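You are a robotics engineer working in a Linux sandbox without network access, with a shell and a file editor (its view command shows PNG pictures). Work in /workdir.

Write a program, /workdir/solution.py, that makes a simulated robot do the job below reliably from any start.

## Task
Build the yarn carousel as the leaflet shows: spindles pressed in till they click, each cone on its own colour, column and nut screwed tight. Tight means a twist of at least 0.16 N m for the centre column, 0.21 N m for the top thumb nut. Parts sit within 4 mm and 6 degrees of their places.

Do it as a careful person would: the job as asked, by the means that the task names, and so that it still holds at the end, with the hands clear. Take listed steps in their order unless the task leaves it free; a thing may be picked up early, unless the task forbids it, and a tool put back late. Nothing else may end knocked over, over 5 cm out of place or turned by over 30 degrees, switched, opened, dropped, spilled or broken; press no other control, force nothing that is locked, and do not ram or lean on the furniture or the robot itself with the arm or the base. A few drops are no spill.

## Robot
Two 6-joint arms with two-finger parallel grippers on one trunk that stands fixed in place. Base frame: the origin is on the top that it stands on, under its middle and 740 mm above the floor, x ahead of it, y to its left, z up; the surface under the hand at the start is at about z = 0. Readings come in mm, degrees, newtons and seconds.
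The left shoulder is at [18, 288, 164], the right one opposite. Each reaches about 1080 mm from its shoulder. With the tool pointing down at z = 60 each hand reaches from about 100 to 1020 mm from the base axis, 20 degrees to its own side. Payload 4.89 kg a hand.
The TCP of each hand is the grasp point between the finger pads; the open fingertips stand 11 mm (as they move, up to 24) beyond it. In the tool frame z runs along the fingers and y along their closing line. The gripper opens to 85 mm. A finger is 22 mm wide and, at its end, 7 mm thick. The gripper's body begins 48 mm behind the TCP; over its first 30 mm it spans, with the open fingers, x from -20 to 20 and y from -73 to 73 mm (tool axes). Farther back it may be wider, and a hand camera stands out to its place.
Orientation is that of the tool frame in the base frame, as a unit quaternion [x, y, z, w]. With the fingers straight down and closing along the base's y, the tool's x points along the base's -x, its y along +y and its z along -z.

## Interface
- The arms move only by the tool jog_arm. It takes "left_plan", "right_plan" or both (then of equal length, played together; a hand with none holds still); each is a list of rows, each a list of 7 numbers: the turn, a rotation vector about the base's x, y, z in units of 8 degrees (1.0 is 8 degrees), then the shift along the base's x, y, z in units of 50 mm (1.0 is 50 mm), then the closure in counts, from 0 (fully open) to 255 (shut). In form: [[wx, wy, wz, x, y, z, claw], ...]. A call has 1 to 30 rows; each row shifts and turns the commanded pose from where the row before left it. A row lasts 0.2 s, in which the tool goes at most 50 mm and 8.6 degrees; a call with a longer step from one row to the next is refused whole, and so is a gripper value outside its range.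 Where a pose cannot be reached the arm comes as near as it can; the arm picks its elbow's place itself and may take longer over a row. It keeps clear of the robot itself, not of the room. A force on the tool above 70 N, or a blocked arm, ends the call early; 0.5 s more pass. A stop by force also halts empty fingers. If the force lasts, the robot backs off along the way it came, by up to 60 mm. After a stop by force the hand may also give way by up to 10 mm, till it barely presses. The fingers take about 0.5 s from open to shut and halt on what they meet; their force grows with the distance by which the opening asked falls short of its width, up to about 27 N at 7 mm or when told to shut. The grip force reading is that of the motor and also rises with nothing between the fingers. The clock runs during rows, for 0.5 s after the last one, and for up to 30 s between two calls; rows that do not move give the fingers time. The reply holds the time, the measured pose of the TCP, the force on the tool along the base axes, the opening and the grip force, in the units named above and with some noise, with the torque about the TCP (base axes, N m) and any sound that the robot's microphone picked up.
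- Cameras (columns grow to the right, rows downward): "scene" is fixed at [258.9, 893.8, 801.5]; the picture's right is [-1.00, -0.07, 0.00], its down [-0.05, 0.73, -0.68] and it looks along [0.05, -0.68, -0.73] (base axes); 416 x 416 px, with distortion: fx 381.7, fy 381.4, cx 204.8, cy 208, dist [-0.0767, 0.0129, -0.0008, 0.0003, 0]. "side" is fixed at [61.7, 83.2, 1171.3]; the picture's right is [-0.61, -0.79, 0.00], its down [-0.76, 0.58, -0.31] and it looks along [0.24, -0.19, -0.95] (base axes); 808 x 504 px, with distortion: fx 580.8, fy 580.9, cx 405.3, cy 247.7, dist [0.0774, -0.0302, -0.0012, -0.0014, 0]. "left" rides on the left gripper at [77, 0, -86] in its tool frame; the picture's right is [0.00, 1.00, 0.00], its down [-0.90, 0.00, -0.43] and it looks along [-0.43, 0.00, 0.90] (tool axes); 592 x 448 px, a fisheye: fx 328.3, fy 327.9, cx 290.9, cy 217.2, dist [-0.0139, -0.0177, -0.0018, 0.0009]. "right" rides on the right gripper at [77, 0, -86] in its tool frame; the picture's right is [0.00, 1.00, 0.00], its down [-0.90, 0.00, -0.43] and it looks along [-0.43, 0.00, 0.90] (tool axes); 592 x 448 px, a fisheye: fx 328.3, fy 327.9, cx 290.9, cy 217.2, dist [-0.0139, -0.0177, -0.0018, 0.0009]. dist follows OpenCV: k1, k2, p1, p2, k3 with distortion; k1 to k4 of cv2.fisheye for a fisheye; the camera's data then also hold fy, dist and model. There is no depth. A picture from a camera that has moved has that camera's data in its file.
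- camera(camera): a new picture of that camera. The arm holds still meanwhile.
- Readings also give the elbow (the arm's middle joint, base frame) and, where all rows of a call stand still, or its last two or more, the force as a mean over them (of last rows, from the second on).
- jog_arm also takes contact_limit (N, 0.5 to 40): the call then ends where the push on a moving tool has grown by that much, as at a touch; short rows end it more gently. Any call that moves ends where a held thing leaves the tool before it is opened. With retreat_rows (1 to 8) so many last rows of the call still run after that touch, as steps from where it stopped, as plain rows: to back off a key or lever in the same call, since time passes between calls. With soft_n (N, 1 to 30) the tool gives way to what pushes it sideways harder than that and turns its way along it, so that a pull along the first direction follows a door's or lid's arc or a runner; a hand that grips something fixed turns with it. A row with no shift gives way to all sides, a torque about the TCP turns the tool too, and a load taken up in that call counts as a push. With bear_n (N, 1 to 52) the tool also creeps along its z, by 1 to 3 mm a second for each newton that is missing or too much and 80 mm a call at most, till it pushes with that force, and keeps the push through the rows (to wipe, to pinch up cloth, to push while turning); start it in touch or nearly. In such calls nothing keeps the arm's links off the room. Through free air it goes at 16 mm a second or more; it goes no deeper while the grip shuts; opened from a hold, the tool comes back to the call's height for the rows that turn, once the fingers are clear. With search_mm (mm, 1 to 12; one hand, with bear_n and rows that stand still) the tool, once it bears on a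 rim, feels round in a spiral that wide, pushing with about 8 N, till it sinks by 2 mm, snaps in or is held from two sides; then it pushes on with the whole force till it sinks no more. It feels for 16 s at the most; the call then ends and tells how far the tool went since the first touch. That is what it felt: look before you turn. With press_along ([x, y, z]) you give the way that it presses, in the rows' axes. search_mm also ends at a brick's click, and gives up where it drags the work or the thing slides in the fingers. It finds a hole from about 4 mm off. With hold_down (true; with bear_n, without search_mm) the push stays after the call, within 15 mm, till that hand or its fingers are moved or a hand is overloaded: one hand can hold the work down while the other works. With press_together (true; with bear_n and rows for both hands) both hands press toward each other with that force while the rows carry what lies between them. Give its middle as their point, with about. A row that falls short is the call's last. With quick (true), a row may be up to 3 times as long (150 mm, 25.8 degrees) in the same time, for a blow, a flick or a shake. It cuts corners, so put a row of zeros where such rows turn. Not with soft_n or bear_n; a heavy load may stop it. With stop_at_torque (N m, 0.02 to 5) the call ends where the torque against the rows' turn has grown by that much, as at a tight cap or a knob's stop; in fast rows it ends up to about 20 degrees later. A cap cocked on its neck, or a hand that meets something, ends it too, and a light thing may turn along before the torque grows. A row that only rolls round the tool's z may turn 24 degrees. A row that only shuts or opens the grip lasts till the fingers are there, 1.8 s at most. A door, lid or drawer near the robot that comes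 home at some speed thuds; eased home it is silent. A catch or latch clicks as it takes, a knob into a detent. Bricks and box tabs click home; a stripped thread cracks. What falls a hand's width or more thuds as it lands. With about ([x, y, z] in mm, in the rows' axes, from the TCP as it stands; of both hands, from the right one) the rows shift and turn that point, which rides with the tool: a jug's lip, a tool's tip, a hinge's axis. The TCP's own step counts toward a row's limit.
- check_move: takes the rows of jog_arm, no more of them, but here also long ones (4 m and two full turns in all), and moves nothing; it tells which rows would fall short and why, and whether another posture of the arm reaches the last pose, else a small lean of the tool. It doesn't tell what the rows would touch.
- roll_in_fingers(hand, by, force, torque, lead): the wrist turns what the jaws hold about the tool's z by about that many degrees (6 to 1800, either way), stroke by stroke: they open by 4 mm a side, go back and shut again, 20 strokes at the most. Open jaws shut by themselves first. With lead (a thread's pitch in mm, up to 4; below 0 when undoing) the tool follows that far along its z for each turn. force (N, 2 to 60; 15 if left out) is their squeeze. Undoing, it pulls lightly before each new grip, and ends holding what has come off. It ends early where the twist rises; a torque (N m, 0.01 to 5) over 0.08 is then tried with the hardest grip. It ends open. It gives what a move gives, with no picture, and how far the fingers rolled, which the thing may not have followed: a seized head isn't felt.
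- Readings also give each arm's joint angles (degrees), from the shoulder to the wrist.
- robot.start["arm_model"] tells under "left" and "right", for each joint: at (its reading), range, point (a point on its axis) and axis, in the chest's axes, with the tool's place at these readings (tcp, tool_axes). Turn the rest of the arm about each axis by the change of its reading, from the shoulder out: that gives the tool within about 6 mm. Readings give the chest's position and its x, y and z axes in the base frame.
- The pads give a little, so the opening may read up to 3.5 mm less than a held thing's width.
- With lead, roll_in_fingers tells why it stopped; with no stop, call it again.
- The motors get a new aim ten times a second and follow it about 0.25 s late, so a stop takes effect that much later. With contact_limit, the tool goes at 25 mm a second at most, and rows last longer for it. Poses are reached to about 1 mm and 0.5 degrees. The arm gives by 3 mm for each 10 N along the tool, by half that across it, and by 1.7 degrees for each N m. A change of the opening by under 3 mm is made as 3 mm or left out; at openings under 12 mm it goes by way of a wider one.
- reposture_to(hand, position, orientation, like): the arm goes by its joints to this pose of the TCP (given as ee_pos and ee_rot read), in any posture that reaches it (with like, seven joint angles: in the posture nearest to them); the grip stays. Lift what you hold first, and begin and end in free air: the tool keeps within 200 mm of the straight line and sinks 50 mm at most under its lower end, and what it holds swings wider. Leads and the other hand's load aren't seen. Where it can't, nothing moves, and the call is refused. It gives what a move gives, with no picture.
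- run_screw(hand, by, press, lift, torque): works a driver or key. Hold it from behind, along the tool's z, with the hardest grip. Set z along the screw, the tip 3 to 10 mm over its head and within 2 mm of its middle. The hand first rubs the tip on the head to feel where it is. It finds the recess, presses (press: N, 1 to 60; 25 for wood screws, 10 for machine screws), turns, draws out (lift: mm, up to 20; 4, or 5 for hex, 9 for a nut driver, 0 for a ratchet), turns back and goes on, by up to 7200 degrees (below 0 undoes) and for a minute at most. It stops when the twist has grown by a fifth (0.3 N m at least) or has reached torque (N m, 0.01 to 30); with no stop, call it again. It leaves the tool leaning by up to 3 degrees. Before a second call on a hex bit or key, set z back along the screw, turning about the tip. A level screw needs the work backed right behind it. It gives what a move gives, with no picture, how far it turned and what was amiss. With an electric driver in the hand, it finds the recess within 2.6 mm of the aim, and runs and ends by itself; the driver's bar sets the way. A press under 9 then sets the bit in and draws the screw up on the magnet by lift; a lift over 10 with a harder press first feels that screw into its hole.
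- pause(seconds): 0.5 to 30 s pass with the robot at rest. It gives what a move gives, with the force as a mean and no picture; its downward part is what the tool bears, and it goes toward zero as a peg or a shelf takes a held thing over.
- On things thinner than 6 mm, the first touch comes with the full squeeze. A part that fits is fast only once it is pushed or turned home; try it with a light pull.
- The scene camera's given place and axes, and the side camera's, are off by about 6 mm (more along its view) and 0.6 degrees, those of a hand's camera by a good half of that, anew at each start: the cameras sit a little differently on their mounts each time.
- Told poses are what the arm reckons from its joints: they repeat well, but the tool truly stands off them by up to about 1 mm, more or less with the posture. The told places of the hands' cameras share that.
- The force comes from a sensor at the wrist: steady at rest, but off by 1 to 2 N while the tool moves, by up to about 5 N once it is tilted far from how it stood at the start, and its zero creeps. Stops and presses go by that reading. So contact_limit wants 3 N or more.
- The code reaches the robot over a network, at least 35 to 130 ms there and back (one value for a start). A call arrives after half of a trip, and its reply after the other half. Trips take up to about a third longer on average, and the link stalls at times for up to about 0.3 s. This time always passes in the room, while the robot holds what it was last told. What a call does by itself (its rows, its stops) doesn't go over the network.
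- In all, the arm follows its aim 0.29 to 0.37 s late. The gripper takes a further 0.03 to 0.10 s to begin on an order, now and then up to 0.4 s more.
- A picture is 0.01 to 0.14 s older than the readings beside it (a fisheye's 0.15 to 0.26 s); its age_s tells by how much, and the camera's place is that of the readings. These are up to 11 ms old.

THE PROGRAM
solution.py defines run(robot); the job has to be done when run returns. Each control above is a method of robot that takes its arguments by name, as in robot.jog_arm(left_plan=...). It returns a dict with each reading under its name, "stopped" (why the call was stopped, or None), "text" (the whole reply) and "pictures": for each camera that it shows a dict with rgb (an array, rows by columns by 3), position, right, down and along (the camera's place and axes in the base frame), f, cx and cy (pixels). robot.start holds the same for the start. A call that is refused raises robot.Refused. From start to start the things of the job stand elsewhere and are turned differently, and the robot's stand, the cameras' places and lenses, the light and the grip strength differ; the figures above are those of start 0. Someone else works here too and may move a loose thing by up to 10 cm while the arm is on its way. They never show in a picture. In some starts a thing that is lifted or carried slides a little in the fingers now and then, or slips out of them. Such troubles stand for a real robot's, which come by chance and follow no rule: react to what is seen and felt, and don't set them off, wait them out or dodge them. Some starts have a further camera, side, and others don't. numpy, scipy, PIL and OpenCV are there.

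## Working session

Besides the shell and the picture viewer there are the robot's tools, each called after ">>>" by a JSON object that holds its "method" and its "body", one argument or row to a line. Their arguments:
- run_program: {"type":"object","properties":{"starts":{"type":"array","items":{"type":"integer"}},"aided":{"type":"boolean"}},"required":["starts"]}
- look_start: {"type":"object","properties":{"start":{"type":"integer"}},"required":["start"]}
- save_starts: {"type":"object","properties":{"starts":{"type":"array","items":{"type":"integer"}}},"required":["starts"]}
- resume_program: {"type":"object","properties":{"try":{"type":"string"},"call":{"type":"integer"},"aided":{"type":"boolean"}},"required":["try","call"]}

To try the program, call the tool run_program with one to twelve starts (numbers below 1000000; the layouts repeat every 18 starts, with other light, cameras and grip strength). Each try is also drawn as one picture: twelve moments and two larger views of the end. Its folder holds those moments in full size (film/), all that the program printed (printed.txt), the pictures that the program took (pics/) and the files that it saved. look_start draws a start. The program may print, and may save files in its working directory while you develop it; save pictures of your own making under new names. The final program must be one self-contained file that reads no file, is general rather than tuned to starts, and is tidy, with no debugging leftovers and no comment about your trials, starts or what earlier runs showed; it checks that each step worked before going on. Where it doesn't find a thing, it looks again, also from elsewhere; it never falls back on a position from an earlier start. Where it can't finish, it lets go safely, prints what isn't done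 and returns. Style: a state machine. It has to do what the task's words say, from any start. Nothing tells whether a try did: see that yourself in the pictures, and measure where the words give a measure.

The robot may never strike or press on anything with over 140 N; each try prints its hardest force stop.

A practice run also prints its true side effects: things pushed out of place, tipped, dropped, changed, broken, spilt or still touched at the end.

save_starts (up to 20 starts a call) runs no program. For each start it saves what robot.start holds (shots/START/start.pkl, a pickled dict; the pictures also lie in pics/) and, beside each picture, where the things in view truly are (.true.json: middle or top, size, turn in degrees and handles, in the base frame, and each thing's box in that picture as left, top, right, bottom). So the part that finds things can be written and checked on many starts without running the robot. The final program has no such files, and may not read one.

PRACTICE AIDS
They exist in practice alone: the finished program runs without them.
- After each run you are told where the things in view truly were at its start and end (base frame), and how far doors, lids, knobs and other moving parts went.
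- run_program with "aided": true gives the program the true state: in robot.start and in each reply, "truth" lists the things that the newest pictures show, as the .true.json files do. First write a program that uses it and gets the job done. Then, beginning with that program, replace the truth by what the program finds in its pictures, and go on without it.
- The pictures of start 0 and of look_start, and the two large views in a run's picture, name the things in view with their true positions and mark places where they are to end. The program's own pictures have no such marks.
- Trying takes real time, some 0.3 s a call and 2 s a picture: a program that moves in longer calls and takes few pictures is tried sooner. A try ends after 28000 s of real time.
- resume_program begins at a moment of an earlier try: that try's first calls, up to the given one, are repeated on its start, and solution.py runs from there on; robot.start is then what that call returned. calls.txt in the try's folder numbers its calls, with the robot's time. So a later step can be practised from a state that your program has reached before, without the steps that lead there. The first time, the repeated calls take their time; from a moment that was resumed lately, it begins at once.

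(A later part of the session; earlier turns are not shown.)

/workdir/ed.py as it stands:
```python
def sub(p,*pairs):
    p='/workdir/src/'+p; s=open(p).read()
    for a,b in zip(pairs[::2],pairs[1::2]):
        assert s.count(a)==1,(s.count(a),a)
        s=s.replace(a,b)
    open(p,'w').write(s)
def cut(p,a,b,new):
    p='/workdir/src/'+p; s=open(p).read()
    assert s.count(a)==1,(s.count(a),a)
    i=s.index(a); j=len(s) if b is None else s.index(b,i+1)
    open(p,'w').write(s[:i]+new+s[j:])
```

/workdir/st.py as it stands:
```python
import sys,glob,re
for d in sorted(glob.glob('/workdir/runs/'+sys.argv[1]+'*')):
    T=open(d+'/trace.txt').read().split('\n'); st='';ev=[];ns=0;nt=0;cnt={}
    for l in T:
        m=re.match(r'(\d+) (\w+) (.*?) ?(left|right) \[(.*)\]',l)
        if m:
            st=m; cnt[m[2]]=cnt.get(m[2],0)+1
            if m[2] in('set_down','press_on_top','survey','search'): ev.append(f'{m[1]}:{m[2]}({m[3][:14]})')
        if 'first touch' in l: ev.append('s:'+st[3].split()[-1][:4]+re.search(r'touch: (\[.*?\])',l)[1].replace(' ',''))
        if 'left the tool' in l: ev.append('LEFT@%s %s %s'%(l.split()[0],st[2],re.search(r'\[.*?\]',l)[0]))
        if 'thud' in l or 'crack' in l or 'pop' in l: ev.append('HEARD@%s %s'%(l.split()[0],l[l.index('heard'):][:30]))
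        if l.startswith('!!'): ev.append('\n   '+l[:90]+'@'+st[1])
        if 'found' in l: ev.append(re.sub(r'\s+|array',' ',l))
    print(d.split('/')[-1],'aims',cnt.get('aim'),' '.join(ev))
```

>>> {"method": "run_program", "body": {
  "starts": [27,28,29,30,31,32,33,34,35,36,37,38],
  "aided": true
}}

```text
start 27: the program ran to its end; ended at 2561 s after 1192 calls; force stops 0; side effects: none; picture: runs/021_start27/film.png
truly, at the start (base frame, mm): iron foot middle [361.0, 57.0, 34.0], turned -95.0 degrees; thrust ring middle [250.0, 552.0, 4.0], turned 5.0 degrees; turntable middle [276.0, 290.0, 17.0], turned 51.0 degrees; yarn cone middle [222.0, 78.0, 32.0], turned -4.0 degrees; yarn cone middle [255.0, -74.0, 32.0], turned -9.0 degrees; yarn cone middle [268.0, -307.0, 32.0], turned 44.0 degrees; yarn cone middle [572.0, -308.0, 32.0], turned 166.0 degrees; yarn cone middle [319.0, -404.0, 32.0], turned -133.0 degrees; yarn cone middle [50.0, -204.0, 32.0], turned -156.0 degrees; yarn guide middle [527.0, 471.0, 8.0], turned -43.0 degrees; felt needle pad middle [313.0, -182.0, 8.0], turned -171.0 degrees; centre column middle [435.0, 205.0, 64.0], turned -19.0 degrees; cone spindle middle [400.0, -107.0, 56.0], turned 3.0 degrees; cone spindle middle [402.0, -149.0, 56.0], turned 3.0 degrees; cone spindle middle [405.0, -191.0, 56.0], turned 3.0 degrees; cone spindle middle [407.0, -233.0, 56.0], turned 3.0 degrees
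truly, at the end (base frame, mm): iron foot middle [361.0, 57.0, 34.0], turned -95.0 degrees; thrust ring middle [361.0, 57.0, 16.0], turned -110.0 degrees; turntable middle [361.0, 57.0, 37.0], turned 23.0 degrees; yarn cone middle [222.0, 78.0, 32.0], turned -4.0 degrees; yarn cone middle [255.0, -74.0, 32.0], turned -9.0 degrees; yarn cone middle [268.0, -307.0, 32.0], turned 44.0 degrees; yarn cone middle [572.0, -308.0, 32.0], turned 166.0 degrees; yarn cone middle [319.0, -404.0, 32.0], turned -133.0 degrees; yarn cone middle [50.0, -204.0, 32.0], turned -156.0 degrees; yarn guide middle [527.0, 471.0, 8.0], turned -43.0 degrees; felt needle pad middle [313.0, -182.0, 8.0], turned -171.0 degrees; centre column middle [435.0, 205.0, 64.0], turned -19.0 degrees; cone spindle middle [418.0, 82.0, 68.0], turned 47.0 degrees; cone spindle middle [368.0, 119.0, 68.0], turned -16.0 degrees; cone spindle middle [311.0, 94.0, 68.0], turned -16.0 degrees; cone spindle middle [323.0, 66.0, 42.0], turned 171.0 degrees
spindle on green: it does not stand in its socket
spindle on green: no grip can be reached
spindle on green: no grip can be reached
spindle on green: no grip can be reached
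spindle on green: no grip can be reached
spindle on green: no grip can be reached
spindle on green: no grip can be reached
spindle on green: no grip can be reached
spindle on green: no grip can be reached
spindle on green: no grip can be reached
spindle on green: no grip can be reached
spindle on green: no grip can be reached
spindle on green: no grip can be reached
Not done: spindle on green, spindle on blue, spindle on purple, red cone, orange cone, yellow cone, green cone, blue cone, purple cone, centre column, yarn guide, felt pad, thumb nut

start 28: the program ran to its end; ended at 1351 s after 604 calls; force stops 0; side effects: none; picture: runs/021_start28/film.png
truly, at the start (base frame, mm): iron foot middle [282.0, 83.0, 34.0], turned 0.0 degrees; thrust ring middle [453.0, 102.0, 4.0], turned 109.0 degrees; turntable middle [238.0, 307.0, 17.0], turned 161.0 degrees; yarn cone middle [106.0, 28.0, 32.0], turned -39.0 degrees; yarn cone middle [253.0, -211.0, 32.0], turned 121.0 degrees; yarn cone middle [560.0, -273.0, 32.0], turned 65.0 degrees; yarn cone middle [522.0, -169.0, 32.0], turned 123.0 degrees; yarn cone middle [111.0, -111.0, 32.0], turned -80.0 degrees; yarn cone middle [328.0, -104.0, 32.0], turned 37.0 degrees; yarn guide middle [468.0, 466.0, 8.0], turned -41.0 degrees; felt needle pad middle [249.0, -449.0, 8.0], turned -21.0 degrees; centre column middle [438.0, 327.0, 64.0], turned 4.0 degrees; cone spindle middle [414.0, -59.0, 56.0], turned 5.0 degrees; cone spindle middle [418.0, -101.0, 56.0], turned 5.0 degrees; cone spindle middle [422.0, -143.0, 56.0], turned 5.0 degrees; cone spindle middle [426.0, -185.0, 56.0], turned 5.0 degrees
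truly, at the end (base frame, mm): iron foot middle [282.0, 83.0, 34.0], turned 0.0 degrees; thrust ring middle [282.0, 84.0, 16.0], turned 100.0 degrees; turntable middle [282.0, 83.0, 37.0], turned 112.0 degrees; yarn cone middle [259.0, 141.0, 68.0], turned 32.0 degrees; yarn cone middle [222.0, 92.0, 68.0], turned 163.0 degrees; yarn cone middle [244.0, 35.0, 68.0], turned -179.0 degrees; yarn cone middle [306.0, 25.0, 68.0], turned 97.0 degrees; yarn cone middle [344.0, 75.0, 68.0], turned -86.0 degrees; yarn cone middle [320.0, 133.0, 68.0], turned 135.0 degrees; yarn guide middle [282.0, 83.0, 148.0], turned -130.0 degrees; felt needle pad middle [282.0, 83.0, 164.0], turned 64.0 degrees; centre column middle [282.0, 83.0, 119.0], turned 49.0 degrees; cone spindle middle [259.0, 141.0, 68.0], turned 52.0 degrees; cone spindle middle [221.0, 92.0, 68.0], turned 40.0 degrees; cone spindle middle [244.0, 34.0, 68.0], turned -35.0 degrees; cone spindle middle [306.0, 26.0, 68.0], turned -22.0 degrees
green cone: it stuck on the way down
centre column: the carry was cut short
thumb nut: the carry was cut short
The carousel is built.

start 29: the program ran to its end; ended at 1240 s after 517 calls; force stops 0; side effects: none; picture: runs/021_start29/film.png
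truly, at the start (base frame, mm): iron foot middle [324.0, -91.0, 34.0], turned 1.0 degrees; thrust ring middle [207.0, 265.0, 4.0], turned -124.0 degrees; turntable middle [155.0, 102.0, 17.0], turned 4.0 degrees; yarn cone middle [608.0, -434.0, 32.0], turned -158.0 degrees; yarn cone middle [276.0, -256.0, 32.0], turned -85.0 degrees; yarn cone middle [186.0, -345.0, 32.0], turned -27.0 degrees; yarn cone middle [190.0, -117.0, 32.0], turned -141.0 degrees; yarn cone middle [166.0, -241.0, 32.0], turned -176.0 degrees; yarn cone middle [297.0, -640.0, 32.0], turned 52.0 degrees; yarn guide middle [339.0, 214.0, 8.0], turned 170.0 degrees; felt needle pad middle [254.0, -506.0, 8.0], turned -11.0 degrees; centre column middle [412.0, 101.0, 64.0], turned 38.0 degrees; cone spindle middle [435.0, -275.0, 56.0], turned 0.0 degrees; cone spindle middle [435.0, -317.0, 56.0], turned 0.0 degrees; cone spindle middle [435.0, -359.0, 56.0], turned 0.0 degrees; cone spindle middle [435.0, -401.0, 56.0], turned 0.0 degrees
truly, at the end (base frame, mm): iron foot middle [324.0, -91.0, 34.0], turned 1.0 degrees; thrust ring middle [324.0, -91.0, 16.0], turned -170.0 degrees; turntable middle [324.0, -91.0, 37.0], turned -1.0 degrees; yarn cone middle [386.0, -91.0, 68.0], turned -81.0 degrees; yarn cone middle [356.0, -37.0, 68.0], turned -123.0 degrees; yarn cone middle [294.0, -36.0, 68.0], turned -20.0 degrees; yarn cone middle [263.0, -89.0, 68.0], turned -114.0 degrees; yarn cone middle [293.0, -144.0, 68.0], turned 137.0 degrees; yarn cone middle [355.0, -145.0, 68.0], turned 133.0 degrees; yarn guide middle [324.0, -91.0, 148.0], turned 109.0 degrees; felt needle pad middle [324.0, -91.0, 164.0], turned 76.0 degrees; centre column middle [324.0, -91.0, 119.0], turned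 21.0 degrees; cone spindle middle [386.0, -92.0, 68.0], turned -43.0 degrees; cone spindle middle [356.0, -38.0, 68.0], turned 106.0 degrees; cone spindle middle [294.0, -37.0, 68.0], turned 108.0 degrees; cone spindle middle [262.0, -90.0, 68.0], turned 106.0 degrees
The carousel is built.

start 30: the program ran to its end; ended at 1127 s after 483 calls; force stops 0; side effects: none; picture: runs/021_start30/film.png
truly, at the start (base frame, mm): iron foot middle [186.0, 108.0, 34.0], turned 94.0 degrees; thrust ring middle [249.0, 467.0, 4.0], turned 160.0 degrees; turntable middle [341.0, 307.0, 17.0], turned 88.0 degrees; yarn cone middle [380.0, 79.0, 32.0], turned 163.0 degrees; yarn cone middle [536.0, -233.0, 32.0], turned -46.0 degrees; yarn cone middle [256.0, -300.0, 32.0], turned -175.0 degrees; yarn cone middle [330.0, -143.0, 32.0], turned -16.0 degrees; yarn cone middle [629.0, -303.0, 32.0], turned -61.0 degrees; yarn cone middle [213.0, -214.0, 32.0], turned -26.0 degrees; yarn guide middle [424.0, 497.0, 8.0], turned 8.0 degrees; felt needle pad middle [353.0, -226.0, 8.0], turned -43.0 degrees; centre column middle [486.0, 352.0, 64.0], turned -18.0 degrees; cone spindle middle [435.0, -75.0, 56.0], turned 0.0 degrees; cone spindle middle [435.0, -117.0, 56.0], turned 0.0 degrees; cone spindle middle [435.0, -159.0, 56.0], turned 0.0 degrees; cone spindle middle [435.0, -201.0, 56.0], turned 0.0 degrees
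truly, at the end (base frame, mm): iron foot middle [186.0, 109.0, 34.0], turned 93.0 degrees; thrust ring middle [186.0, 108.0, 16.0], turned 79.0 degrees; turntable middle [186.0, 109.0, 37.0], turned 40.0 degrees; yarn cone middle [234.0, 150.0, 68.0], turned 159.0 degrees; yarn cone middle [175.0, 170.0, 68.0], turned -8.0 degrees; yarn cone middle [128.0, 130.0, 68.0], turned -100.0 degrees; yarn cone middle [139.0, 69.0, 68.0], turned 62.0 degrees; yarn cone middle [198.0, 48.0, 68.0], turned -47.0 degrees; yarn cone middle [245.0, 88.0, 68.0], turned 26.0 degrees; yarn guide middle [186.0, 108.0, 148.0], turned -83.0 degrees; felt needle pad middle [186.0, 108.0, 164.0], turned 4.0 degrees; centre column middle [186.0, 109.0, 119.0], turned -77.0 degrees; cone spindle middle [233.0, 149.0, 68.0], turned 41.0 degrees; cone spindle middle [175.0, 170.0, 68.0], turned 40.0 degrees; cone spindle middle [128.0, 130.0, 68.0], turned 1.0 degrees; cone spindle middle [139.0, 69.0, 68.0], turned -9.0 degrees
The carousel is built.

start 31: the program ran to its end; ended at 1151 s after 475 calls; force stops 0; side effects: none; picture: runs/021_start31/film.png
truly, at the start (base frame, mm): iron foot middle [361.0, -53.0, 34.0], turned 177.0 degrees; thrust ring middle [448.0, 310.0, 4.0], turned -169.0 degrees; turntable middle [198.0, 182.0, 17.0], turned -73.0 degrees; yarn cone middle [95.0, -185.0, 32.0], turned -133.0 degrees; yarn cone middle [345.0, -215.0, 32.0], turned 27.0 degrees; yarn cone middle [575.0, -353.0, 32.0], turned -93.0 degrees; yarn cone middle [398.0, -556.0, 32.0], turned 146.0 degrees; yarn cone middle [216.0, -215.0, 32.0], turned 46.0 degrees; yarn cone middle [91.0, -87.0, 32.0], turned 177.0 degrees; yarn guide middle [292.0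, 435.0, 8.0], turned -90.0 degrees; felt needle pad middle [294.0, -420.0, 8.0], turned 80.0 degrees; centre column middle [466.0, 241.0, 64.0], turned -20.0 degrees; cone spindle middle [430.0, -179.0, 56.0], turned -4.0 degrees; cone spindle middle [427.0, -221.0, 56.0], turned -4.0 degrees; cone spindle middle [424.0, -263.0, 56.0], turned -4.0 degrees; cone spindle middle [421.0, -305.0, 56.0], turned -4.0 degrees
truly, at the end (base frame, mm): iron foot middle [361.0, -53.0, 34.0], turned 177.0 degrees; thrust ring middle [361.0, -53.0, 16.0], turned 167.0 degrees; turntable middle [361.0, -52.0, 37.0], turned -90.0 degrees; yarn cone middle [361.0, -114.0, 68.0], turned -155.0 degrees; yarn cone middle [416.0, -83.0, 68.0], turned 46.0 degrees; yarn cone middle [415.0, -21.0, 68.0], turned -47.0 degrees; yarn cone middle [362.0, 10.0, 68.0], turned -170.0 degrees; yarn cone middle [308.0, -21.0, 68.0], turned 67.0 degrees; yarn cone middle [308.0, -84.0, 68.0], turned -139.0 degrees; yarn guide middle [361.0, -53.0, 148.0], turned -86.0 degrees; felt needle pad middle [361.0, -53.0, 164.0], turned 142.0 degrees; centre column middle [361.0, -53.0, 119.0], turned -58.0 degrees; cone spindle middle [361.0, -114.0, 68.0], turned -38.0 degrees; cone spindle middle [415.0, -84.0, 68.0], turned -48.0 degrees; cone spindle middle [415.0, -22.0, 68.0], turned -44.0 degrees; cone spindle middle [361.0, 10.0, 68.0], turned 103.0 degrees
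The carousel is built.

start 32: the program ran to its end; ended at 1185 s after 503 calls; force stops 0; side effects: none; picture: runs/021_start32/film.png
truly, at the start (base frame, mm): iron foot middle [303.0, -126.0, 34.0], turned 4.0 degrees; thrust ring middle [252.0, 273.0, 4.0], turned -142.0 degrees; turntable middle [217.0, 87.0, 17.0], turned -7.0 degrees; yarn cone middle [327.0, -595.0, 32.0], turned -85.0 degrees; yarn cone middle [394.0, -271.0, 32.0], turned 103.0 degrees; yarn cone middle [202.0, -529.0, 32.0], turned -147.0 degrees; yarn cone middle [445.0, -167.0, 32.0], turned 40.0 degrees; yarn cone middle [481.0, -406.0, 32.0], turned 111.0 degrees; yarn cone middle [152.0, -211.0, 32.0], turned -164.0 degrees; yarn guide middle [420.0, 389.0, 8.0], turned 54.0 degrees; felt needle pad middle [59.0, -165.0, 8.0], turned -99.0 degrees; centre column middle [467.0, 102.0, 64.0], turned 4.0 degrees; cone spindle middle [290.0, -339.0, 56.0], turned 26.0 degrees; cone spindle middle [309.0, -377.0, 56.0], turned 26.0 degrees; cone spindle middle [327.0, -415.0, 56.0], turned 26.0 degrees; cone spindle middle [345.0, -453.0, 56.0], turned 26.0 degrees
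truly, at the end (base frame, mm): iron foot middle [303.0, -126.0, 34.0], turned 4.0 degrees; thrust ring middle [303.0, -126.0, 16.0], turned 162.0 degrees; turntable middle [303.0, -125.0, 37.0], turned -19.0 degrees; yarn cone middle [362.0, -145.0, 68.0], turned 38.0 degrees; yarn cone middle [350.0, -84.0, 68.0], turned 57.0 degrees; yarn cone middle [291.0, -64.0, 68.0], turned -93.0 degrees; yarn cone middle [244.0, -104.0, 68.0], turned 76.0 degrees; yarn cone middle [257.0, -166.0, 68.0], turned 84.0 degrees; yarn cone middle [315.0, -185.0, 68.0], turned 155.0 degrees; yarn guide middle [303.0, -125.0, 148.0], turned -21.0 degrees; felt needle pad middle [302.0, -126.0, 164.0], turned -140.0 degrees; centre column middle [303.0, -126.0, 119.0], turned -18.0 degrees; cone spindle middle [361.0, -145.0, 68.0], turned 88.0 degrees; cone spindle middle [349.0, -84.0, 68.0], turned 100.0 degrees; cone spindle middle [291.0, -64.0, 68.0], turned 104.0 degrees; cone spindle middle [244.0, -105.0, 68.0], turned 109.0 degrees
The carousel is built.

start 33: the program ran to its end; ended at 1179 s after 492 calls; force stops 0; side effects: none; picture: runs/021_start33/film.png
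truly, at the start (base frame, mm): iron foot middle [273.0, -57.0, 34.0], turned -12.0 degrees; thrust ring middle [263.0, 429.0, 4.0], turned -86.0 degrees; turntable middle [109.0, 209.0, 17.0], turned 82.0 degrees; yarn cone middle [392.0, 189.0, 32.0], turned 58.0 degrees; yarn cone middle [220.0, -201.0, 32.0], turned -98.0 degrees; yarn cone middle [346.0, -311.0, 32.0], turned -71.0 degrees; yarn cone middle [507.0, -387.0, 32.0], turned -75.0 degrees; yarn cone middle [473.0, -513.0, 32.0], turned 25.0 degrees; yarn cone middle [344.0, -558.0, 32.0], turned 102.0 degrees; yarn guide middle [487.0, 357.0, 8.0], turned -167.0 degrees; felt needle pad middle [319.0, -228.0, 8.0], turned -28.0 degrees; centre column middle [488.0, 216.0, 64.0], turned -23.0 degrees; cone spindle middle [431.0, -184.0, 56.0], turned 3.0 degrees; cone spindle middle [433.0, -226.0, 56.0], turned 3.0 degrees; cone spindle middle [435.0, -268.0, 56.0], turned 3.0 degrees; cone spindle middle [438.0, -310.0, 56.0], turned 3.0 degrees
truly, at the end (base frame, mm): iron foot middle [273.0, -57.0, 34.0], turned -12.0 degrees; thrust ring middle [273.0, -57.0, 16.0], turned -170.0 degrees; turntable middle [273.0, -57.0, 37.0], turned 74.0 degrees; yarn cone middle [291.0, 3.0, 68.0], turned 33.0 degrees; yarn cone middle [230.0, -12.0, 68.0], turned -84.0 degrees; yarn cone middle [214.0, -72.0, 68.0], turned 11.0 degrees; yarn cone middle [257.0, -116.0, 68.0], turned -67.0 degrees; yarn cone middle [317.0, -101.0, 68.0], turned 88.0 degrees; yarn cone middle [333.0, -41.0, 68.0], turned -109.0 degrees; yarn guide middle [273.0, -57.0, 148.0], turned 76.0 degrees; felt needle pad middle [273.0, -57.0, 164.0], turned 1.0 degrees; centre column middle [273.0, -57.0, 119.0], turned -65.0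 degrees; cone spindle middle [290.0, 3.0, 68.0], turned -23.0 degrees; cone spindle middle [230.0, -12.0, 68.0], turned -13.0 degrees; cone spindle middle [213.0, -72.0, 68.0], turned -22.0 degrees; cone spindle middle [256.0, -117.0, 68.0], turned 118.0 degrees
The carousel is built.

start 34: the program ran to its end; ended at 1145 s after 483 calls; force stops 0; side effects: none; picture: runs/021_start34/film.png
truly, at the start (base frame, mm): iron foot middle [283.0, -107.0, 34.0], turned 0.0 degrees; thrust ring middle [332.0, 233.0, 4.0], turned 94.0 degrees; turntable middle [144.0, 117.0, 17.0], turned 2.0 degrees; yarn cone middle [218.0, -319.0, 32.0], turned -133.0 degrees; yarn cone middle [433.0, -130.0, 32.0], turned 78.0 degrees; yarn cone middle [302.0, -231.0, 32.0], turned -106.0 degrees; yarn cone middle [139.0, -538.0, 32.0], turned 27.0 degrees; yarn cone middle [310.0, -649.0, 32.0], turned -169.0 degrees; yarn cone middle [579.0, -379.0, 32.0], turned -16.0 degrees; yarn guide middle [447.0, 221.0, 8.0], turned 165.0 degrees; felt needle pad middle [338.0, -495.0, 8.0], turned 49.0 degrees; centre column middle [389.0, 84.0, 64.0], turned 4.0 degrees; cone spindle middle [435.0, -275.0, 56.0], turned 0.0 degrees; cone spindle middle [435.0, -317.0, 56.0], turned 0.0 degrees; cone spindle middle [435.0, -359.0, 56.0], turned 0.0 degrees; cone spindle middle [435.0, -401.0, 56.0], turned 0.0 degrees
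truly, at the end (base frame, mm): iron foot middle [282.0, -108.0, 34.0], turned 0.0 degrees; thrust ring middle [282.0, -108.0, 16.0], turned 51.0 degrees; turntable middle [283.0, -107.0, 37.0], turned 5.0 degrees; yarn cone middle [345.0, -102.0, 68.0], turned -89.0 degrees; yarn cone middle [310.0, -51.0, 68.0], turned 47.0 degrees; yarn cone middle [247.0, -55.0, 68.0], turned -139.0 degrees; yarn cone middle [221.0, -111.0, 68.0], turned 158.0 degrees; yarn cone middle [257.0, -163.0, 68.0], turned -134.0 degrees; yarn cone middle [318.0, -158.0, 68.0], turned 88.0 degrees; yarn guide middle [282.0, -107.0, 148.0], turned 124.0 degrees; felt needle pad middle [282.0, -108.0, 164.0], turned 131.0 degrees; centre column middle [282.0, -108.0, 119.0], turned -6.0 degrees; cone spindle middle [344.0, -102.0, 68.0], turned -45.0 degrees; cone spindle middle [309.0, -51.0, 68.0], turned 120.0 degrees; cone spindle middle [247.0, -56.0, 68.0], turned 117.0 degrees; cone spindle middle [221.0, -112.0, 68.0], turned 119.0 degrees
The carousel is built.

start 35: the program ran to its end; ended at 1139 s after 483 calls; force stops 0; side effects: none; picture: runs/021_start35/film.png
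truly, at the start (base frame, mm): iron foot middle [283.0, 7.0, 34.0], turned 6.0 degrees; thrust ring middle [251.0, 441.0, 4.0], turned 95.0 degrees; turntable middle [302.0, 249.0, 17.0], turned -111.0 degrees; yarn cone middle [415.0, 8.0, 32.0], turned -25.0 degrees; yarn cone middle [165.0, -145.0, 32.0], turned 22.0 degrees; yarn cone middle [394.0, -487.0, 32.0], turned -134.0 degrees; yarn cone middle [206.0, -226.0, 32.0], turned -24.0 degrees; yarn cone middle [528.0, -285.0, 32.0], turned 3.0 degrees; yarn cone middle [106.0, -42.0, 32.0], turned 27.0 degrees; yarn guide middle [542.0, 417.0, 8.0], turned 80.0 degrees; felt needle pad middle [514.0, -394.0, 8.0], turned -46.0 degrees; centre column middle [522.0, 278.0, 64.0], turned 8.0 degrees; cone spindle middle [402.0, -217.0, 56.0], turned -27.0 degrees; cone spindle middle [383.0, -255.0, 56.0], turned -27.0 degrees; cone spindle middle [364.0, -292.0, 56.0], turned -27.0 degrees; cone spindle middle [345.0, -330.0, 56.0], turned -27.0 degrees
truly, at the end (base frame, mm): iron foot middle [283.0, 7.0, 34.0], turned 6.0 degrees; thrust ring middle [283.0, 6.0, 16.0], turned 25.0 degrees; turntable middle [283.0, 7.0, 37.0], turned -139.0 degrees; yarn cone middle [235.0, -33.0, 68.0], turned 48.0 degrees; yarn cone middle [295.0, -54.0, 68.0], turned -9.0 degrees; yarn cone middle [342.0, -13.0, 68.0], turned -62.0 degrees; yarn cone middle [330.0, 47.0, 68.0], turned 69.0 degrees; yarn cone middle [272.0, 68.0, 68.0], turned -10.0 degrees; yarn cone middle [224.0, 28.0, 68.0], turned -45.0 degrees; yarn guide middle [283.0, 6.0, 148.0], turned -25.0 degrees; felt needle pad middle [282.0, 7.0, 164.0], turned 5.0 degrees; centre column middle [283.0, 7.0, 119.0], turned -35.0 degrees; cone spindle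 middle [236.0, -33.0, 68.0], turned -22.0 degrees; cone spindle middle [294.0, -54.0, 68.0], turned -33.0 degrees; cone spindle middle [341.0, -14.0, 68.0], turned -32.0 degrees; cone spindle middle [330.0, 47.0, 68.0], turned -30.0 degrees
The carousel is built.

start 36: the program ran to its end; ended at 1294 s after 570 calls; force stops 0; side effects: none; picture: runs/021_start36/film.png
truly, at the start (base frame, mm): iron foot middle [372.0, 73.0, 34.0], turned -5.0 degrees; thrust ring middle [326.0, 562.0, 4.0], turned -24.0 degrees; turntable middle [250.0, 345.0, 17.0], turned -84.0 degrees; yarn cone middle [218.0, 33.0, 32.0], turned -105.0 degrees; yarn cone middle [137.0, -294.0, 32.0], turned 117.0 degrees; yarn cone middle [634.0, -176.0, 32.0], turned -30.0 degrees; yarn cone middle [254.0, -335.0, 32.0], turned 9.0 degrees; yarn cone middle [109.0, 68.0, 32.0], turned -72.0 degrees; yarn cone middle [133.0, -111.0, 32.0], turned -108.0 degrees; yarn guide middle [549.0, 450.0, 8.0], turned 4.0 degrees; felt needle pad middle [336.0, -129.0, 8.0], turned -169.0 degrees; centre column middle [463.0, 314.0, 64.0], turned -33.0 degrees; cone spindle middle [420.0, -115.0, 56.0], turned 8.0 degrees; cone spindle middle [426.0, -156.0, 56.0], turned 8.0 degrees; cone spindle middle [432.0, -198.0, 56.0], turned 8.0 degrees; cone spindle middle [438.0, -239.0, 56.0], turned 8.0 degrees
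truly, at the end (base frame, mm): iron foot middle [371.0, 73.0, 34.0], turned -5.0 degrees; thrust ring middle [371.0, 73.0, 16.0], turned -111.0 degrees; turntable middle [371.0, 73.0, 37.0], turned -130.0 degrees; yarn cone middle [332.0, 25.0, 68.0], turned 177.0 degrees; yarn cone middle [392.0, 15.0, 68.0], turned 100.0 degrees; yarn cone middle [432.0, 62.0, 68.0], turned 89.0 degrees; yarn cone middle [411.0, 121.0, 68.0], turned 141.0 degrees; yarn cone middle [351.0, 131.0, 68.0], turned 27.0 degrees; yarn cone middle [310.0, 84.0, 68.0], turned -74.0 degrees; yarn guide middle [371.0, 73.0, 148.0], turned -15.0 degrees; felt needle pad middle [371.0, 72.0, 164.0], turned -153.0 degrees; centre column middle [371.0, 73.0, 119.0], turned -60.0 degrees; cone spindle middle [331.0, 25.0, 68.0], turned 29.0 degrees; cone spindle middle [392.0, 14.0, 68.0], turned 27.0 degrees; cone spindle middle [432.0, 62.0, 68.0], turned -24.0 degrees; cone spindle middle [411.0, 120.0, 68.0], turned 106.0 degrees
yellow cone: it is not where it was
The carousel is built.

start 37: the program ran to its end; ended at 22237 s after 12606 calls; force stops 1, the hardest at 70 N; side effects: none; picture: runs/021_start37/film.png
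truly, at the start (base frame, mm): iron foot middle [306.0, 79.0, 34.0], turned 4.0 degrees; thrust ring middle [219.0, 501.0, 4.0], turned 56.0 degrees; turntable middle [261.0, 314.0, 17.0], turned 30.0 degrees; yarn cone middle [252.0, -312.0, 32.0], turned 104.0 degrees; yarn cone middle [257.0, -48.0, 32.0], turned -147.0 degrees; yarn cone middle [522.0, -257.0, 32.0], turned 41.0 degrees; yarn cone middle [95.0, -93.0, 32.0], turned 142.0 degrees; yarn cone middle [314.0, -199.0, 32.0], turned -87.0 degrees; yarn cone middle [552.0, -383.0, 32.0], turned -87.0 degrees; yarn guide middle [384.0, 555.0, 8.0], turned -151.0 degrees; felt needle pad middle [384.0, -359.0, 8.0], turned -141.0 degrees; centre column middle [527.0, 344.0, 64.0], turned 28.0 degrees; cone spindle middle [435.0, -75.0, 56.0], turned 0.0 degrees; cone spindle middle [435.0, -117.0, 56.0], turned 0.0 degrees; cone spindle middle [435.0, -159.0, 56.0], turned 0.0 degrees; cone spindle middle [435.0, -201.0, 56.0], turned 0.0 degrees
truly, at the end (base frame, mm): iron foot middle [306.0, 80.0, 34.0], turned 4.0 degrees; thrust ring middle [306.0, 80.0, 16.0], turned -50.0 degrees; turntable middle [306.0, 79.0, 37.0], turned -49.0 degrees; yarn cone middle [252.0, -312.0, 32.0], turned 104.0 degrees; yarn cone middle [257.0, -48.0, 32.0], turned -147.0 degrees; yarn cone middle [522.0, -257.0, 32.0], turned 41.0 degrees; yarn cone middle [95.0, -93.0, 32.0], turned 142.0 degrees; yarn cone middle [314.0, -199.0, 32.0], turned -87.0 degrees; yarn cone middle [552.0, -383.0, 32.0], turned -87.0 degrees; yarn guide middle [384.0, 555.0, 8.0], turned -151.0 degrees; felt needle pad middle [384.0, -359.0, 8.0], turned -141.0 degrees; centre column middle [527.0, 344.0, 64.0], turned 28.0 degrees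; cone spindle middle [347.0, 32.0, 68.0], turned 34.0 degrees; cone spindle middle [367.0, 91.0, 68.0], turned 42.0 degrees; cone spindle middle [350.0, 306.0, 6.0], turned 121.0 degrees; cone spindle middle [436.0, -201.0, 56.0], turned 0.0 degrees
turntable: it stuck on the way down
spindle on yellow: it does not stand in its socket
spindle on yellow: the carousel is not seen
spindle on yellow: it does not stand in its socket
spindle on yellow: it is not seen
spindle on yellow: the hand was stopped
spindle on yellow: the carry was cut short
spindle on yellow: the carry was cut short
spindle on yellow: the hand was stopped
spindle on yellow: the hand was stopped
spindle on yellow: the hand was stopped
spindle on yellow: the hand was stopped
spindle on yellow: the hand was stopped
spindle on yellow: the hand was stopped
spindle on yellow: the hand was stopped
spindle on yellow: the hand was stopped
Not done: spindle on yellow, spindle on green, spindle on blue, spindle on purple, red cone, orange cone, yellow cone, green cone, blue cone, purple cone, centre column, yarn guide, felt pad, thumb nut

start 38: the program ran to its end; ended at 1195 s after 505 calls; force stops 0; side effects: none; picture: runs/021_start38/film.png
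truly, at the start (base frame, mm): iron foot middle [245.0, -48.0, 34.0], turned -1.0 degrees; thrust ring middle [236.0, 394.0, 4.0], turned -135.0 degrees; turntable middle [130.0, 216.0, 17.0], turned -18.0 degrees; yarn cone middle [418.0, -382.0, 32.0], turned 172.0 degrees; yarn cone middle [389.0, -71.0, 32.0], turned 33.0 degrees; yarn cone middle [384.0, -155.0, 32.0], turned 49.0 degrees; yarn cone middle [88.0, -125.0, 32.0], turned 123.0 degrees; yarn cone middle [237.0, -330.0, 32.0], turned 22.0 degrees; yarn cone middle [521.0, -253.0, 32.0], turned 19.0 degrees; yarn guide middle [471.0, 367.0, 8.0], turned -20.0 degrees; felt needle pad middle [495.0, -403.0, 8.0], turned -46.0 degrees; centre column middle [385.0, 218.0, 64.0], turned 31.0 degrees; cone spindle middle [340.0, -232.0, 56.0], turned -5.0 degrees; cone spindle middle [336.0, -274.0, 56.0], turned -5.0 degrees; cone spindle middle [333.0, -316.0, 56.0], turned -5.0 degrees; cone spindle middle [330.0, -358.0, 56.0], turned -5.0 degrees
truly, at the end (base frame, mm): iron foot middle [245.0, -47.0, 34.0], turned -1.0 degrees; thrust ring middle [245.0, -48.0, 16.0], turned 149.0 degrees; turntable middle [245.0, -47.0, 37.0], turned -40.0 degrees; yarn cone middle [293.0, -87.0, 68.0], turned -142.0 degrees; yarn cone middle [303.0, -25.0, 68.0], turned 90.0 degrees; yarn cone middle [257.0, 14.0, 68.0], turned 30.0 degrees; yarn cone middle [197.0, -6.0, 68.0], turned 122.0 degrees; yarn cone middle [186.0, -67.0, 68.0], turned 104.0 degrees; yarn cone middle [234.0, -107.0, 68.0], turned 13.0 degrees; yarn guide middle [244.0, -48.0, 148.0], turned -41.0 degrees; felt needle pad middle [244.0, -47.0, 164.0], turned 24.0 degrees; centre column middle [245.0, -47.0, 119.0], turned -2.0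 degrees; cone spindle middle [292.0, -87.0, 68.0], turned -38.0 degrees; cone spindle middle [303.0, -26.0, 68.0], turned -38.0 degrees; cone spindle middle [256.0, 14.0, 68.0], turned 114.0 degrees; cone spindle middle [198.0, -7.0, 68.0], turned 126.0 degrees
The carousel is built.
```

```bash
cd /workdir; cp solution.py sol_v2_dev.py
for s in 27 28 29 30 36 37; do ls -l --time-style=full-iso runs/021_start$s/trace.txt | awk '{print $7}'; done | tr '\n' ' '; python3 st.py 021 | cut -c1-900 | grep -v "no grip can" | awk '/start37/{n=1} /start38/{n=0} {if(n==0||n++<8)print}'
```

```text
14:03:54.905125987 13:37:01.076539456 13:35:02.824534468 13:32:40.037759529 13:36:25.669806413 18:03:27.926361566 021_start27 aims 7 72:set_down(thrust ring) s:turn[-0.1,0.9,0.0] s:yell[0.8,-0.9,-10.5] s:gree[0.1,1.0,-1.3] 201:press_on_top(spindle on gre) 
   !! spindle on green: it does not stand in its socket@201 206:search(spindle on gre)  found ( ([328.3, 109.9, 41.7]),  ([-16. , -98.7, 0.9])) 
   !! Not done: spindle on green, spindle on blue, spindle on purple, red cone, orange cone, @1192
021_start28 aims 24 101:set_down(turntable) s:turn[2.1,-1.8,0.1] 256:set_down(red cone) 
   !! green cone: it stuck on the way down@342 LEFT@410 carry [435.9, 326.8, 219.5] 
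   !! centre column: the carry was cut short@408 412:search(centre column)  found ( ([436.1, 332.3, 13.7]),  ([-18.3, 98.3, 0. ])) 450:set_down(centre column) s:colu[0.1,0.4,-6.5] 525:set_down(felt pad) LEFT@562 carry [411.2, -347.7, 117.1] 
   !! thumb nut: the carry was cut short@560 564:search(thumb nut)  found ( ([ 410.9, -347.7, 1.1]),  ([ 4.6, 4.6, 99.8])) 
   !! The carousel is built.@604
021_start29 aims 22 72:set_down(thrust ring) s:turn[-0.4,0.5,-0.1] 290:set_down(yellow cone) 345:set_down(blue cone) 465:set_down(felt pad) 
   !! The carousel is built.@517
021_start30 aims 21 72:set_down(thrust ring) s:turn[0.1,0.6,-7.6] 289:set_down(yellow cone) 451:set_down(thumb nut) 
   !! The carousel is built.@483
021_start31 aims 20 s:red[-1.8,-0.8,-1.9] 383:set_down(yarn guide) 424:set_down(felt pad) s:pad[-1.4,-0.8,-26.3] 
   !! The carousel is built.@475
021_start32 aims 22 72:set_down(thrust ring) 286:set_down(yellow cone) 366:set_down(purple cone) 451:set_down(felt pad) s:pad[2.3,-0.9,-27.0] s:nut[1.3,-1.0,-2.7] 
   !! The carousel is built.@503
021_start33 aims 22 72:set_down(thrust ring) 110:set_down(turntable) s:pad[0.5,-0.1,-14.9] 459:set_down(thumb nut) s:nut[0.0,0.2,-0.5] 
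   !! The carousel is built.@492
021_start34 aims 22 231:set_down(red cone) 307:set_down(green cone) s:pad[-0.6,-0.6,-25.3] 451:set_down(thumb nut) 
   !! The carousel is built.@483
021_start35 aims 20 72:set_down(thrust ring) s:ring[-0.1,0.3,-39.9] s:pad[-0.5,0.5,-25.4] 450:set_down(thumb nut) 
   !! The carousel is built.@483
021_start36 aims 23 96:set_down(turntable) s:blue[3.5,0.8,-10.4] s:purp[0.6,0.8,-10.6] 277:set_down(orange cone) 
   !! yellow cone: it is not where it was@306 309:survey(yellow cone) 371:set_down(yellow cone) 408:set_down(green cone) s:pad[0.3,0.3,-15.0] s:nut[2.2,1.2,-3.7] 
   !! The carousel is built.@570
021_start37 aims 7 74:set_down(thrust ring) s:ring[-0.2,1.2,0.0] 111:set_down(turntable) 
   !! turntable: it stuck on the way down@136 210:press_on_top(spindle on yel) 
   !! spindle on yellow: it does not stand in its socket@210 215:search(spindle on yel)  found ( ([315.1, 145.9, 7.8]),  ([36.8, 92.9, -2.6])) 
   !! spindle on yellow: the carousel is not seen@257 269:press_on_top(spindle on yel) 
   !! spindle on yellow: it does not stand in its socket@269 274:search(spindle on yel)  found None 
   !! spindle on yellow: it is not seen@274 291:survey(spindle on yel) 340:search(spindle on yel)  found ( ([338. , 481.9, 5.6]),  ([-99.8, -6.5, 0.5])) 359:set_down(spindle on yel) 366:search(spindle on yel)  found ( ([405.8, 370.7, 5.3]),  ([-97.7, 21.3, 0.4])) 387:set_down(spindle on yel) 394:search(spindle on yel)  found ( ([402.3, 404.4, 6.3]),  ([-86.6, -50.1, -0.9])) 415:set_down(spindle on yel) 422:search(spindle on yel)  found ( ([419.7, 369.5, 5.5]),  ([-98.2, 19. , 0.2])) 443:set_down(spindle on yel) 450:search(spindle on yel)  found ( ([402.7, 404.5, 6.1]),  ([-86.2, -50.6, -0.4])) 471:set_down(spindle on yel) 478:search(spindle on yel)  found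 ( ([407.5, 372.1, 5.5]),  ([-98.4, 17.8, 0.1])) 499:set_down(spindle on yel) 506:search(spindle on yel)  found ( ([402.3, 403.9, 5.8]),  ([-86.8, -49.7, 0.2])) 527:set_down(spindle on yel) 534:search(spindle on yel)  found ( ([406.7, 36
   !! spindle on yellow: the hand was stopped@1503 1507:search(spindle on yel)  found ( ([407.1, 373.2, 5.5]),  ([-98.5, 17.3, 0.3])) 1529:set_down(spindle on yel) 1536:search(spindle on yel)  found ( ([401.3, 405.1, 6.4]),  ([-85.4, -52. , -0.2])) 1557:set_down(spindle on yel) 1564:search(spindle on yel)  found ( ([405.3, 368.5, 5.8]),  ([-98.3, 18.1, 0.2])) 1586:set_down(spindle on yel) 1593:search(spindle on yel)  found ( ([400.4, 404.7, 5.4]),  ([-86.2, -50.7, 0.7])) 1614:set_down(spindle on yel) 1621:search(spindle on yel)  found ( ([406.2, 372.8, 5.5]),  ([-98.6, 16.5, 0.3])) 1643:set_down(spindle on yel) 1650:search(spindle on yel)  found ( ([401.1, 403.3, 6.3]),  ([-86.4, -50.4, -0.4])) 1671:set_down(spindle on yel) 1678:search(spindle on yel)  found ( ([405.4, 371.9, 5.5]),  ([-98.4, 17.8, 0.1])) 1700:set_down(spindle on yel) 1707:search(spindle on yel)  found ( ([401.6, 405.2, 
021_start38 aims 23 72:set_down(thrust ring) 110:set_down(turntable) 348:set_down(blue cone) s:pad[-0.5,-1.1,-25.7] 472:set_down(thumb nut) s:nut[-1.1,-1.6,-2.8] 
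   !! The carousel is built.@505
```

```bash
cd /workdir && cat > tv.sh <<'E'
#!/bin/bash
# tv.sh run from to
awk -v a=$2 -v b=$3 '{n=($1~/^[0-9]+$/)?$1:n; if(n>=a&&n<=b)print}' /workdir/runs/$1/trace.txt | grep -v " choose \|^   pic" | sed -e 's/stopped in row.*as much as was asked.*/CONTACT/' -e 's/stopped in row [0-9]* ([a-z]* hand)//' -e 's/the [a-z]* tool went since the first touch/went/' -e 's/  */ /g' | cut -c1-${4:-170}
E
chmod +x tv.sh; ./tv.sh 021_start27 64 84; echo; ./tv.sh 021_start27 186 207; echo; ./tv.sh 021_start37 124 146;  ./tv.sh 021_start37 196 216; ./tv.sh 021_start37 236 275;  ./tv.sh 021_start37 350 366
```

```text
64 approach thrust ring left [359.4 57.4 145. 51.1 0. ]
66 aim thrust ring left [252.6 559.8 51.4 75. -15. ]
67 take thrust ring left [252.6 559.8 51.4 75. -15. ]
 69 left 118.0 [250.6, 552.4, 23.9] F [0.5, -1.0, -0.1] op 76.4 [8.0] 
 held [-4.9 0. 23.4] -15.0 under 30.0 op 51.6
72 carry thrust ring left [249.9 552.3 54.3 75. -15. ]
72 set_down thrust ring left [249.9 552.3 54.3 75. -15. ]
 76 left 126.2 [320.8, 560.9, 32.1] F [1.8, -0.9, -1.3] op 51.6 [6.0] 
 77 left 128.7 [321.0, 561.1, 24.6] F [1.7, 0.0, -0.2] op 51.6 [4.0] CONTACT
79 approach thrust ring left [321. 561.1 52. 54.1 -15.8]
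81 aim thrust ring left [320. 560. 52.1 60. 0. ]
82 take thrust ring left [320. 560. 52.1 60. 0. ]
 84 left 139.0 [319.5, 559.9, 21.9] F [-0.5, 0.6, 0.3] op 76.4 [8.0] 
 held [-0.2 -0. 21.9] -0.1 under 29.7 op 52.4

 187 right 323.8 [404.4, -232.9, 94.1] F [0.5, -0.5, -0.4] op 34.4 [8.0] 
 held [-0.7 0. 82.1] -0.2 under 42.0 op 12.0
190 carry spindle on green right [ 404.4 -232.4 123.7 75. 0. ]
192 align spindle on green right [300.9 35.4 143.1 50.1 -0.2]
 held [-1.9 0.3 85.7] -1.1 under 58.1 op 12.0
193 insert spindle on green right [300.9 35.4 143.1 50.1 -0.2]
 197 right 340.0 [300.9, 35.2, 117.5] F [0.6, -0.1, 1.2] op 12.0 [5.0] CONTACT
 198 right 357.3 [300.9, 36.1, 115.7] F [-1.1, -0.6, 6.0] op 11.6 [6.0, 4.0, [0, 0, -1]] went: [0.1, 1.0, -1.3]
 held [-1.9 0.3 85.7] -1.1 under 30.0 op 11.6
198 press spindle on green right [300.9 36.1 115.7 50.9 -1.3]
 199 right 360.9 [302.0, 36.8, 112.7] F [1.3, 0.3, 1.5] op 11.6 [20.0] CONTACT
201 press_on_top spindle on green right [301.3 36.1 156.5 50.2 -0.9]
!! spindle on green: it does not stand in its socket
204 recover spindle on green right [300.9 35.4 161.5 47. 0. ]
206 search spindle on green right [300.1 35.2 211.3 47. 0. ]
 found (array([328.3, 109.9, 41.7]), array([-16. , -98.7, 0.9]))
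 cpu 58

124 take turntable left [420. 400. 80.1 15. 0. ]
 126 left 212.0 [420.3, 400.1, 41.0] F [-0.4, -0.4, 0.3] op 63.5 [8.0] 
 held [ 0.3 0. 41. ] 0.1 under 30.1 op 41.6
129 carry turntable left [420.1 400.6 70.6 15. 0. ]
131 align turntable left [306.5 80.2 134. -34.8 0.1]
 held [ 0.8 0.2 40.7] -0.2 under 93.4 op 41.6
132 insert turntable left [306.5 80.2 134. -34.8 0.1]
 136 left 229.9 [307.3, 79.7, 87.0] F [-0.9, -0.9, -1.4] op 41.6 [5.0] 
 held [ 0.8 0.2 40.7] -0.2 under 46.3 op 41.6
136 slide_home turntable left [307.7 80.3 86.7 -34.8 -0.2]
 137 left 231.4 [307.5, 79.4, 81.9] F [-0.5, -0.4, -3.1] op 41.6 [9.0] CONTACT
 138 left 232.9 [307.5, 79.4, 81.9] F [-0.1, -0.2, -2.8] op 41.6 [5.0] CONTACT
 139 left 234.7 [307.5, 79.4, 81.8] F [-0.3, -0.1, -2.8] op 41.6 [10.0] CONTACT
 held [ 0.8 0.2 40.7] -0.2 under 41.1 op 41.6
!! turntable: it stuck on the way down
139 recover turntable left [307.5 79.4 81.8 -34.6 0.3]
 140 left 236.4 [307.5, 79.4, 102.3] F [-0.1, -0.4, -3.3] op 41.6 [15.0] 
140 carry turntable left [307.5 79.4 102.7 -34.6 0.3]
142 align turntable left [306.4 79.4 133.7 -74.8 -0.2]
 held [ 2.1 -0.4 40.8] 4.8 under 92.7 op 41.6
143 insert turntable left [306.4 79.4 133.7 -74.8 -0.2]
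 197 right 334.3 [437.0, -159.3, 94.1] F [0.0, 0.1, 0.5] op 34.4 [8.0] 
 held [ 0.6 0. 82.1] -0.3 under 41.9 op 12.1
200 carry spindle on yellow right [ 436.4 -159.6 123.7 75. 0. ]
202 align spindle on yellow right [327. 139.6 143.1 53.4 -0.3]
 held [-3.9 -1.2 88.9] -3.4 under 54.4 op 12.1
203 insert spindle on yellow right [327. 139.6 143.1 53.4 -0.3]
 207 right 351.4 [328.1, 140.5, 118.0] F [0.0, 0.0, 0.2] op 12.1 [5.0] 
 held [-3.9 -1.2 88.9] -3.4 under 29.0 op 12.1
207 press spindle on yellow right [327.9 139.8 117.2 53.4 -3.4]
 208 right 355.3 [329.3, 142.2, 110.7] F [0.7, 0.9, 15.6] op 11.5 [20.0] 
210 press_on_top spindle on yellow right [327.9 140.7 156.5 53.8 -3.6]
!! spindle on yellow: it does not stand in its socket
213 recover spindle on yellow right [328.1 138. 161.5 51.8 0. ]
215 search spindle on yellow right [327.9 137.7 211.9 51.5 0.3]
 found (array([315.1, 145.9, 7.8]), array([36.8, 92.9, -2.6]))
 cpu 73
248 approach spindle on yellow left [ 353. 170. 172.3 -223.1 10. ]
251 take spindle on yellow left [ 347.5 227.9 57.3 -111.6 37.5]
 253 left 490.1 [339.3, 207.2, 26.1] F [-0.2, 0.5, 1.5] op 34.4 [8.0] 
 held [-41. 0. 54.7] -53.9 under 38.5 op 11.5
255 carry spindle on yellow left [ 338.9 206.1 56.7 -111.6 37.5]
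257 align spindle on yellow left [ 315.5 122.5 126.4 -129.1 -53.9]
 held [-41.2 -0.2 54.7] -54.0 under 60.8 op 11.5
!! spindle on yellow: the carousel is not seen
258 recover spindle on yellow left [ 315.5 122.5 126.4 -129.1 -53.9]
 259 left 500.7 [316.3, 123.3, 126.3] F [-1.3, -3.2, -2.8] op 11.5 [15.0] 
259 carry spindle on yellow left [ 316.3 123.4 126.3 -128.7 -53.8]
261 align spindle on yellow left [346.3 146.5 126.4 24.4 -54. ]
 held [-41.2 -0.2 54.7] -54.0 under 61.0 op 11.5
262 insert spindle on yellow left [346.3 146.5 126.4 24.4 -54. ]
 266 left 513.8 [344.2, 146.9, 95.0] F [-0.6, 2.1, 3.9] op 11.5 [5.0] 
 held [-41.2 -0.2 54.7] -54.0 under 29.6 op 11.5
266 press spindle on yellow left [344.2 147.6 94.7 24.4 -54. ]
 267 left 516.3 [344.0, 146.9, 88.4] F [-0.2, 2.3, 3.4] op 11.5 [20.0] 
269 press_on_top spindle on yellow left [344.1 146.8 156.5 24.2 -54. ]
!! spindle on yellow: it does not stand in its socket
272 recover spindle on yellow left [326. 138.8 161.5 -26.4 0. ]
274 search spindle on yellow left [326.1 139.7 211.2 -26.2 0.1]
 found None
 cpu 41
!! spindle on yellow: it is not seen
352 approach spindle on yellow left [ 318.4 489.8 172.3 -156.6 10. ]
355 take spindle on yellow left [287.9 478.6 60.6 3.7 -7.5]
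 357 left 690.6 [282.7, 478.3, 27.0] F [-0.1, 0.1, 0.9] op 33.7 [8.0] 
 held [-57.7 -0. 14.1] -97.1 under 35.3 op 12.1
359 carry spindle on yellow left [283.3 478.3 56.2 3.7 -7.5]
359 set_down spindle on yellow left [283.3 478.3 56.2 3.7 -7.5]
 363 left 702.0 [351.4, 382.0, 35.1] F [-0.5, 0.1, 0.7] op 11.5 [6.0] 
 364 left 704.8 [351.0, 382.0, 26.4] F [-0.4, -0.1, 1.0] op 11.5 [4.0] CONTACT
366 search spindle on yellow left [350.9 382. 56.7 -12.3 -6.4]
 found (array([405.8, 370.7, 5.3]), array([-97.7, 21.3, 0.4]))
```

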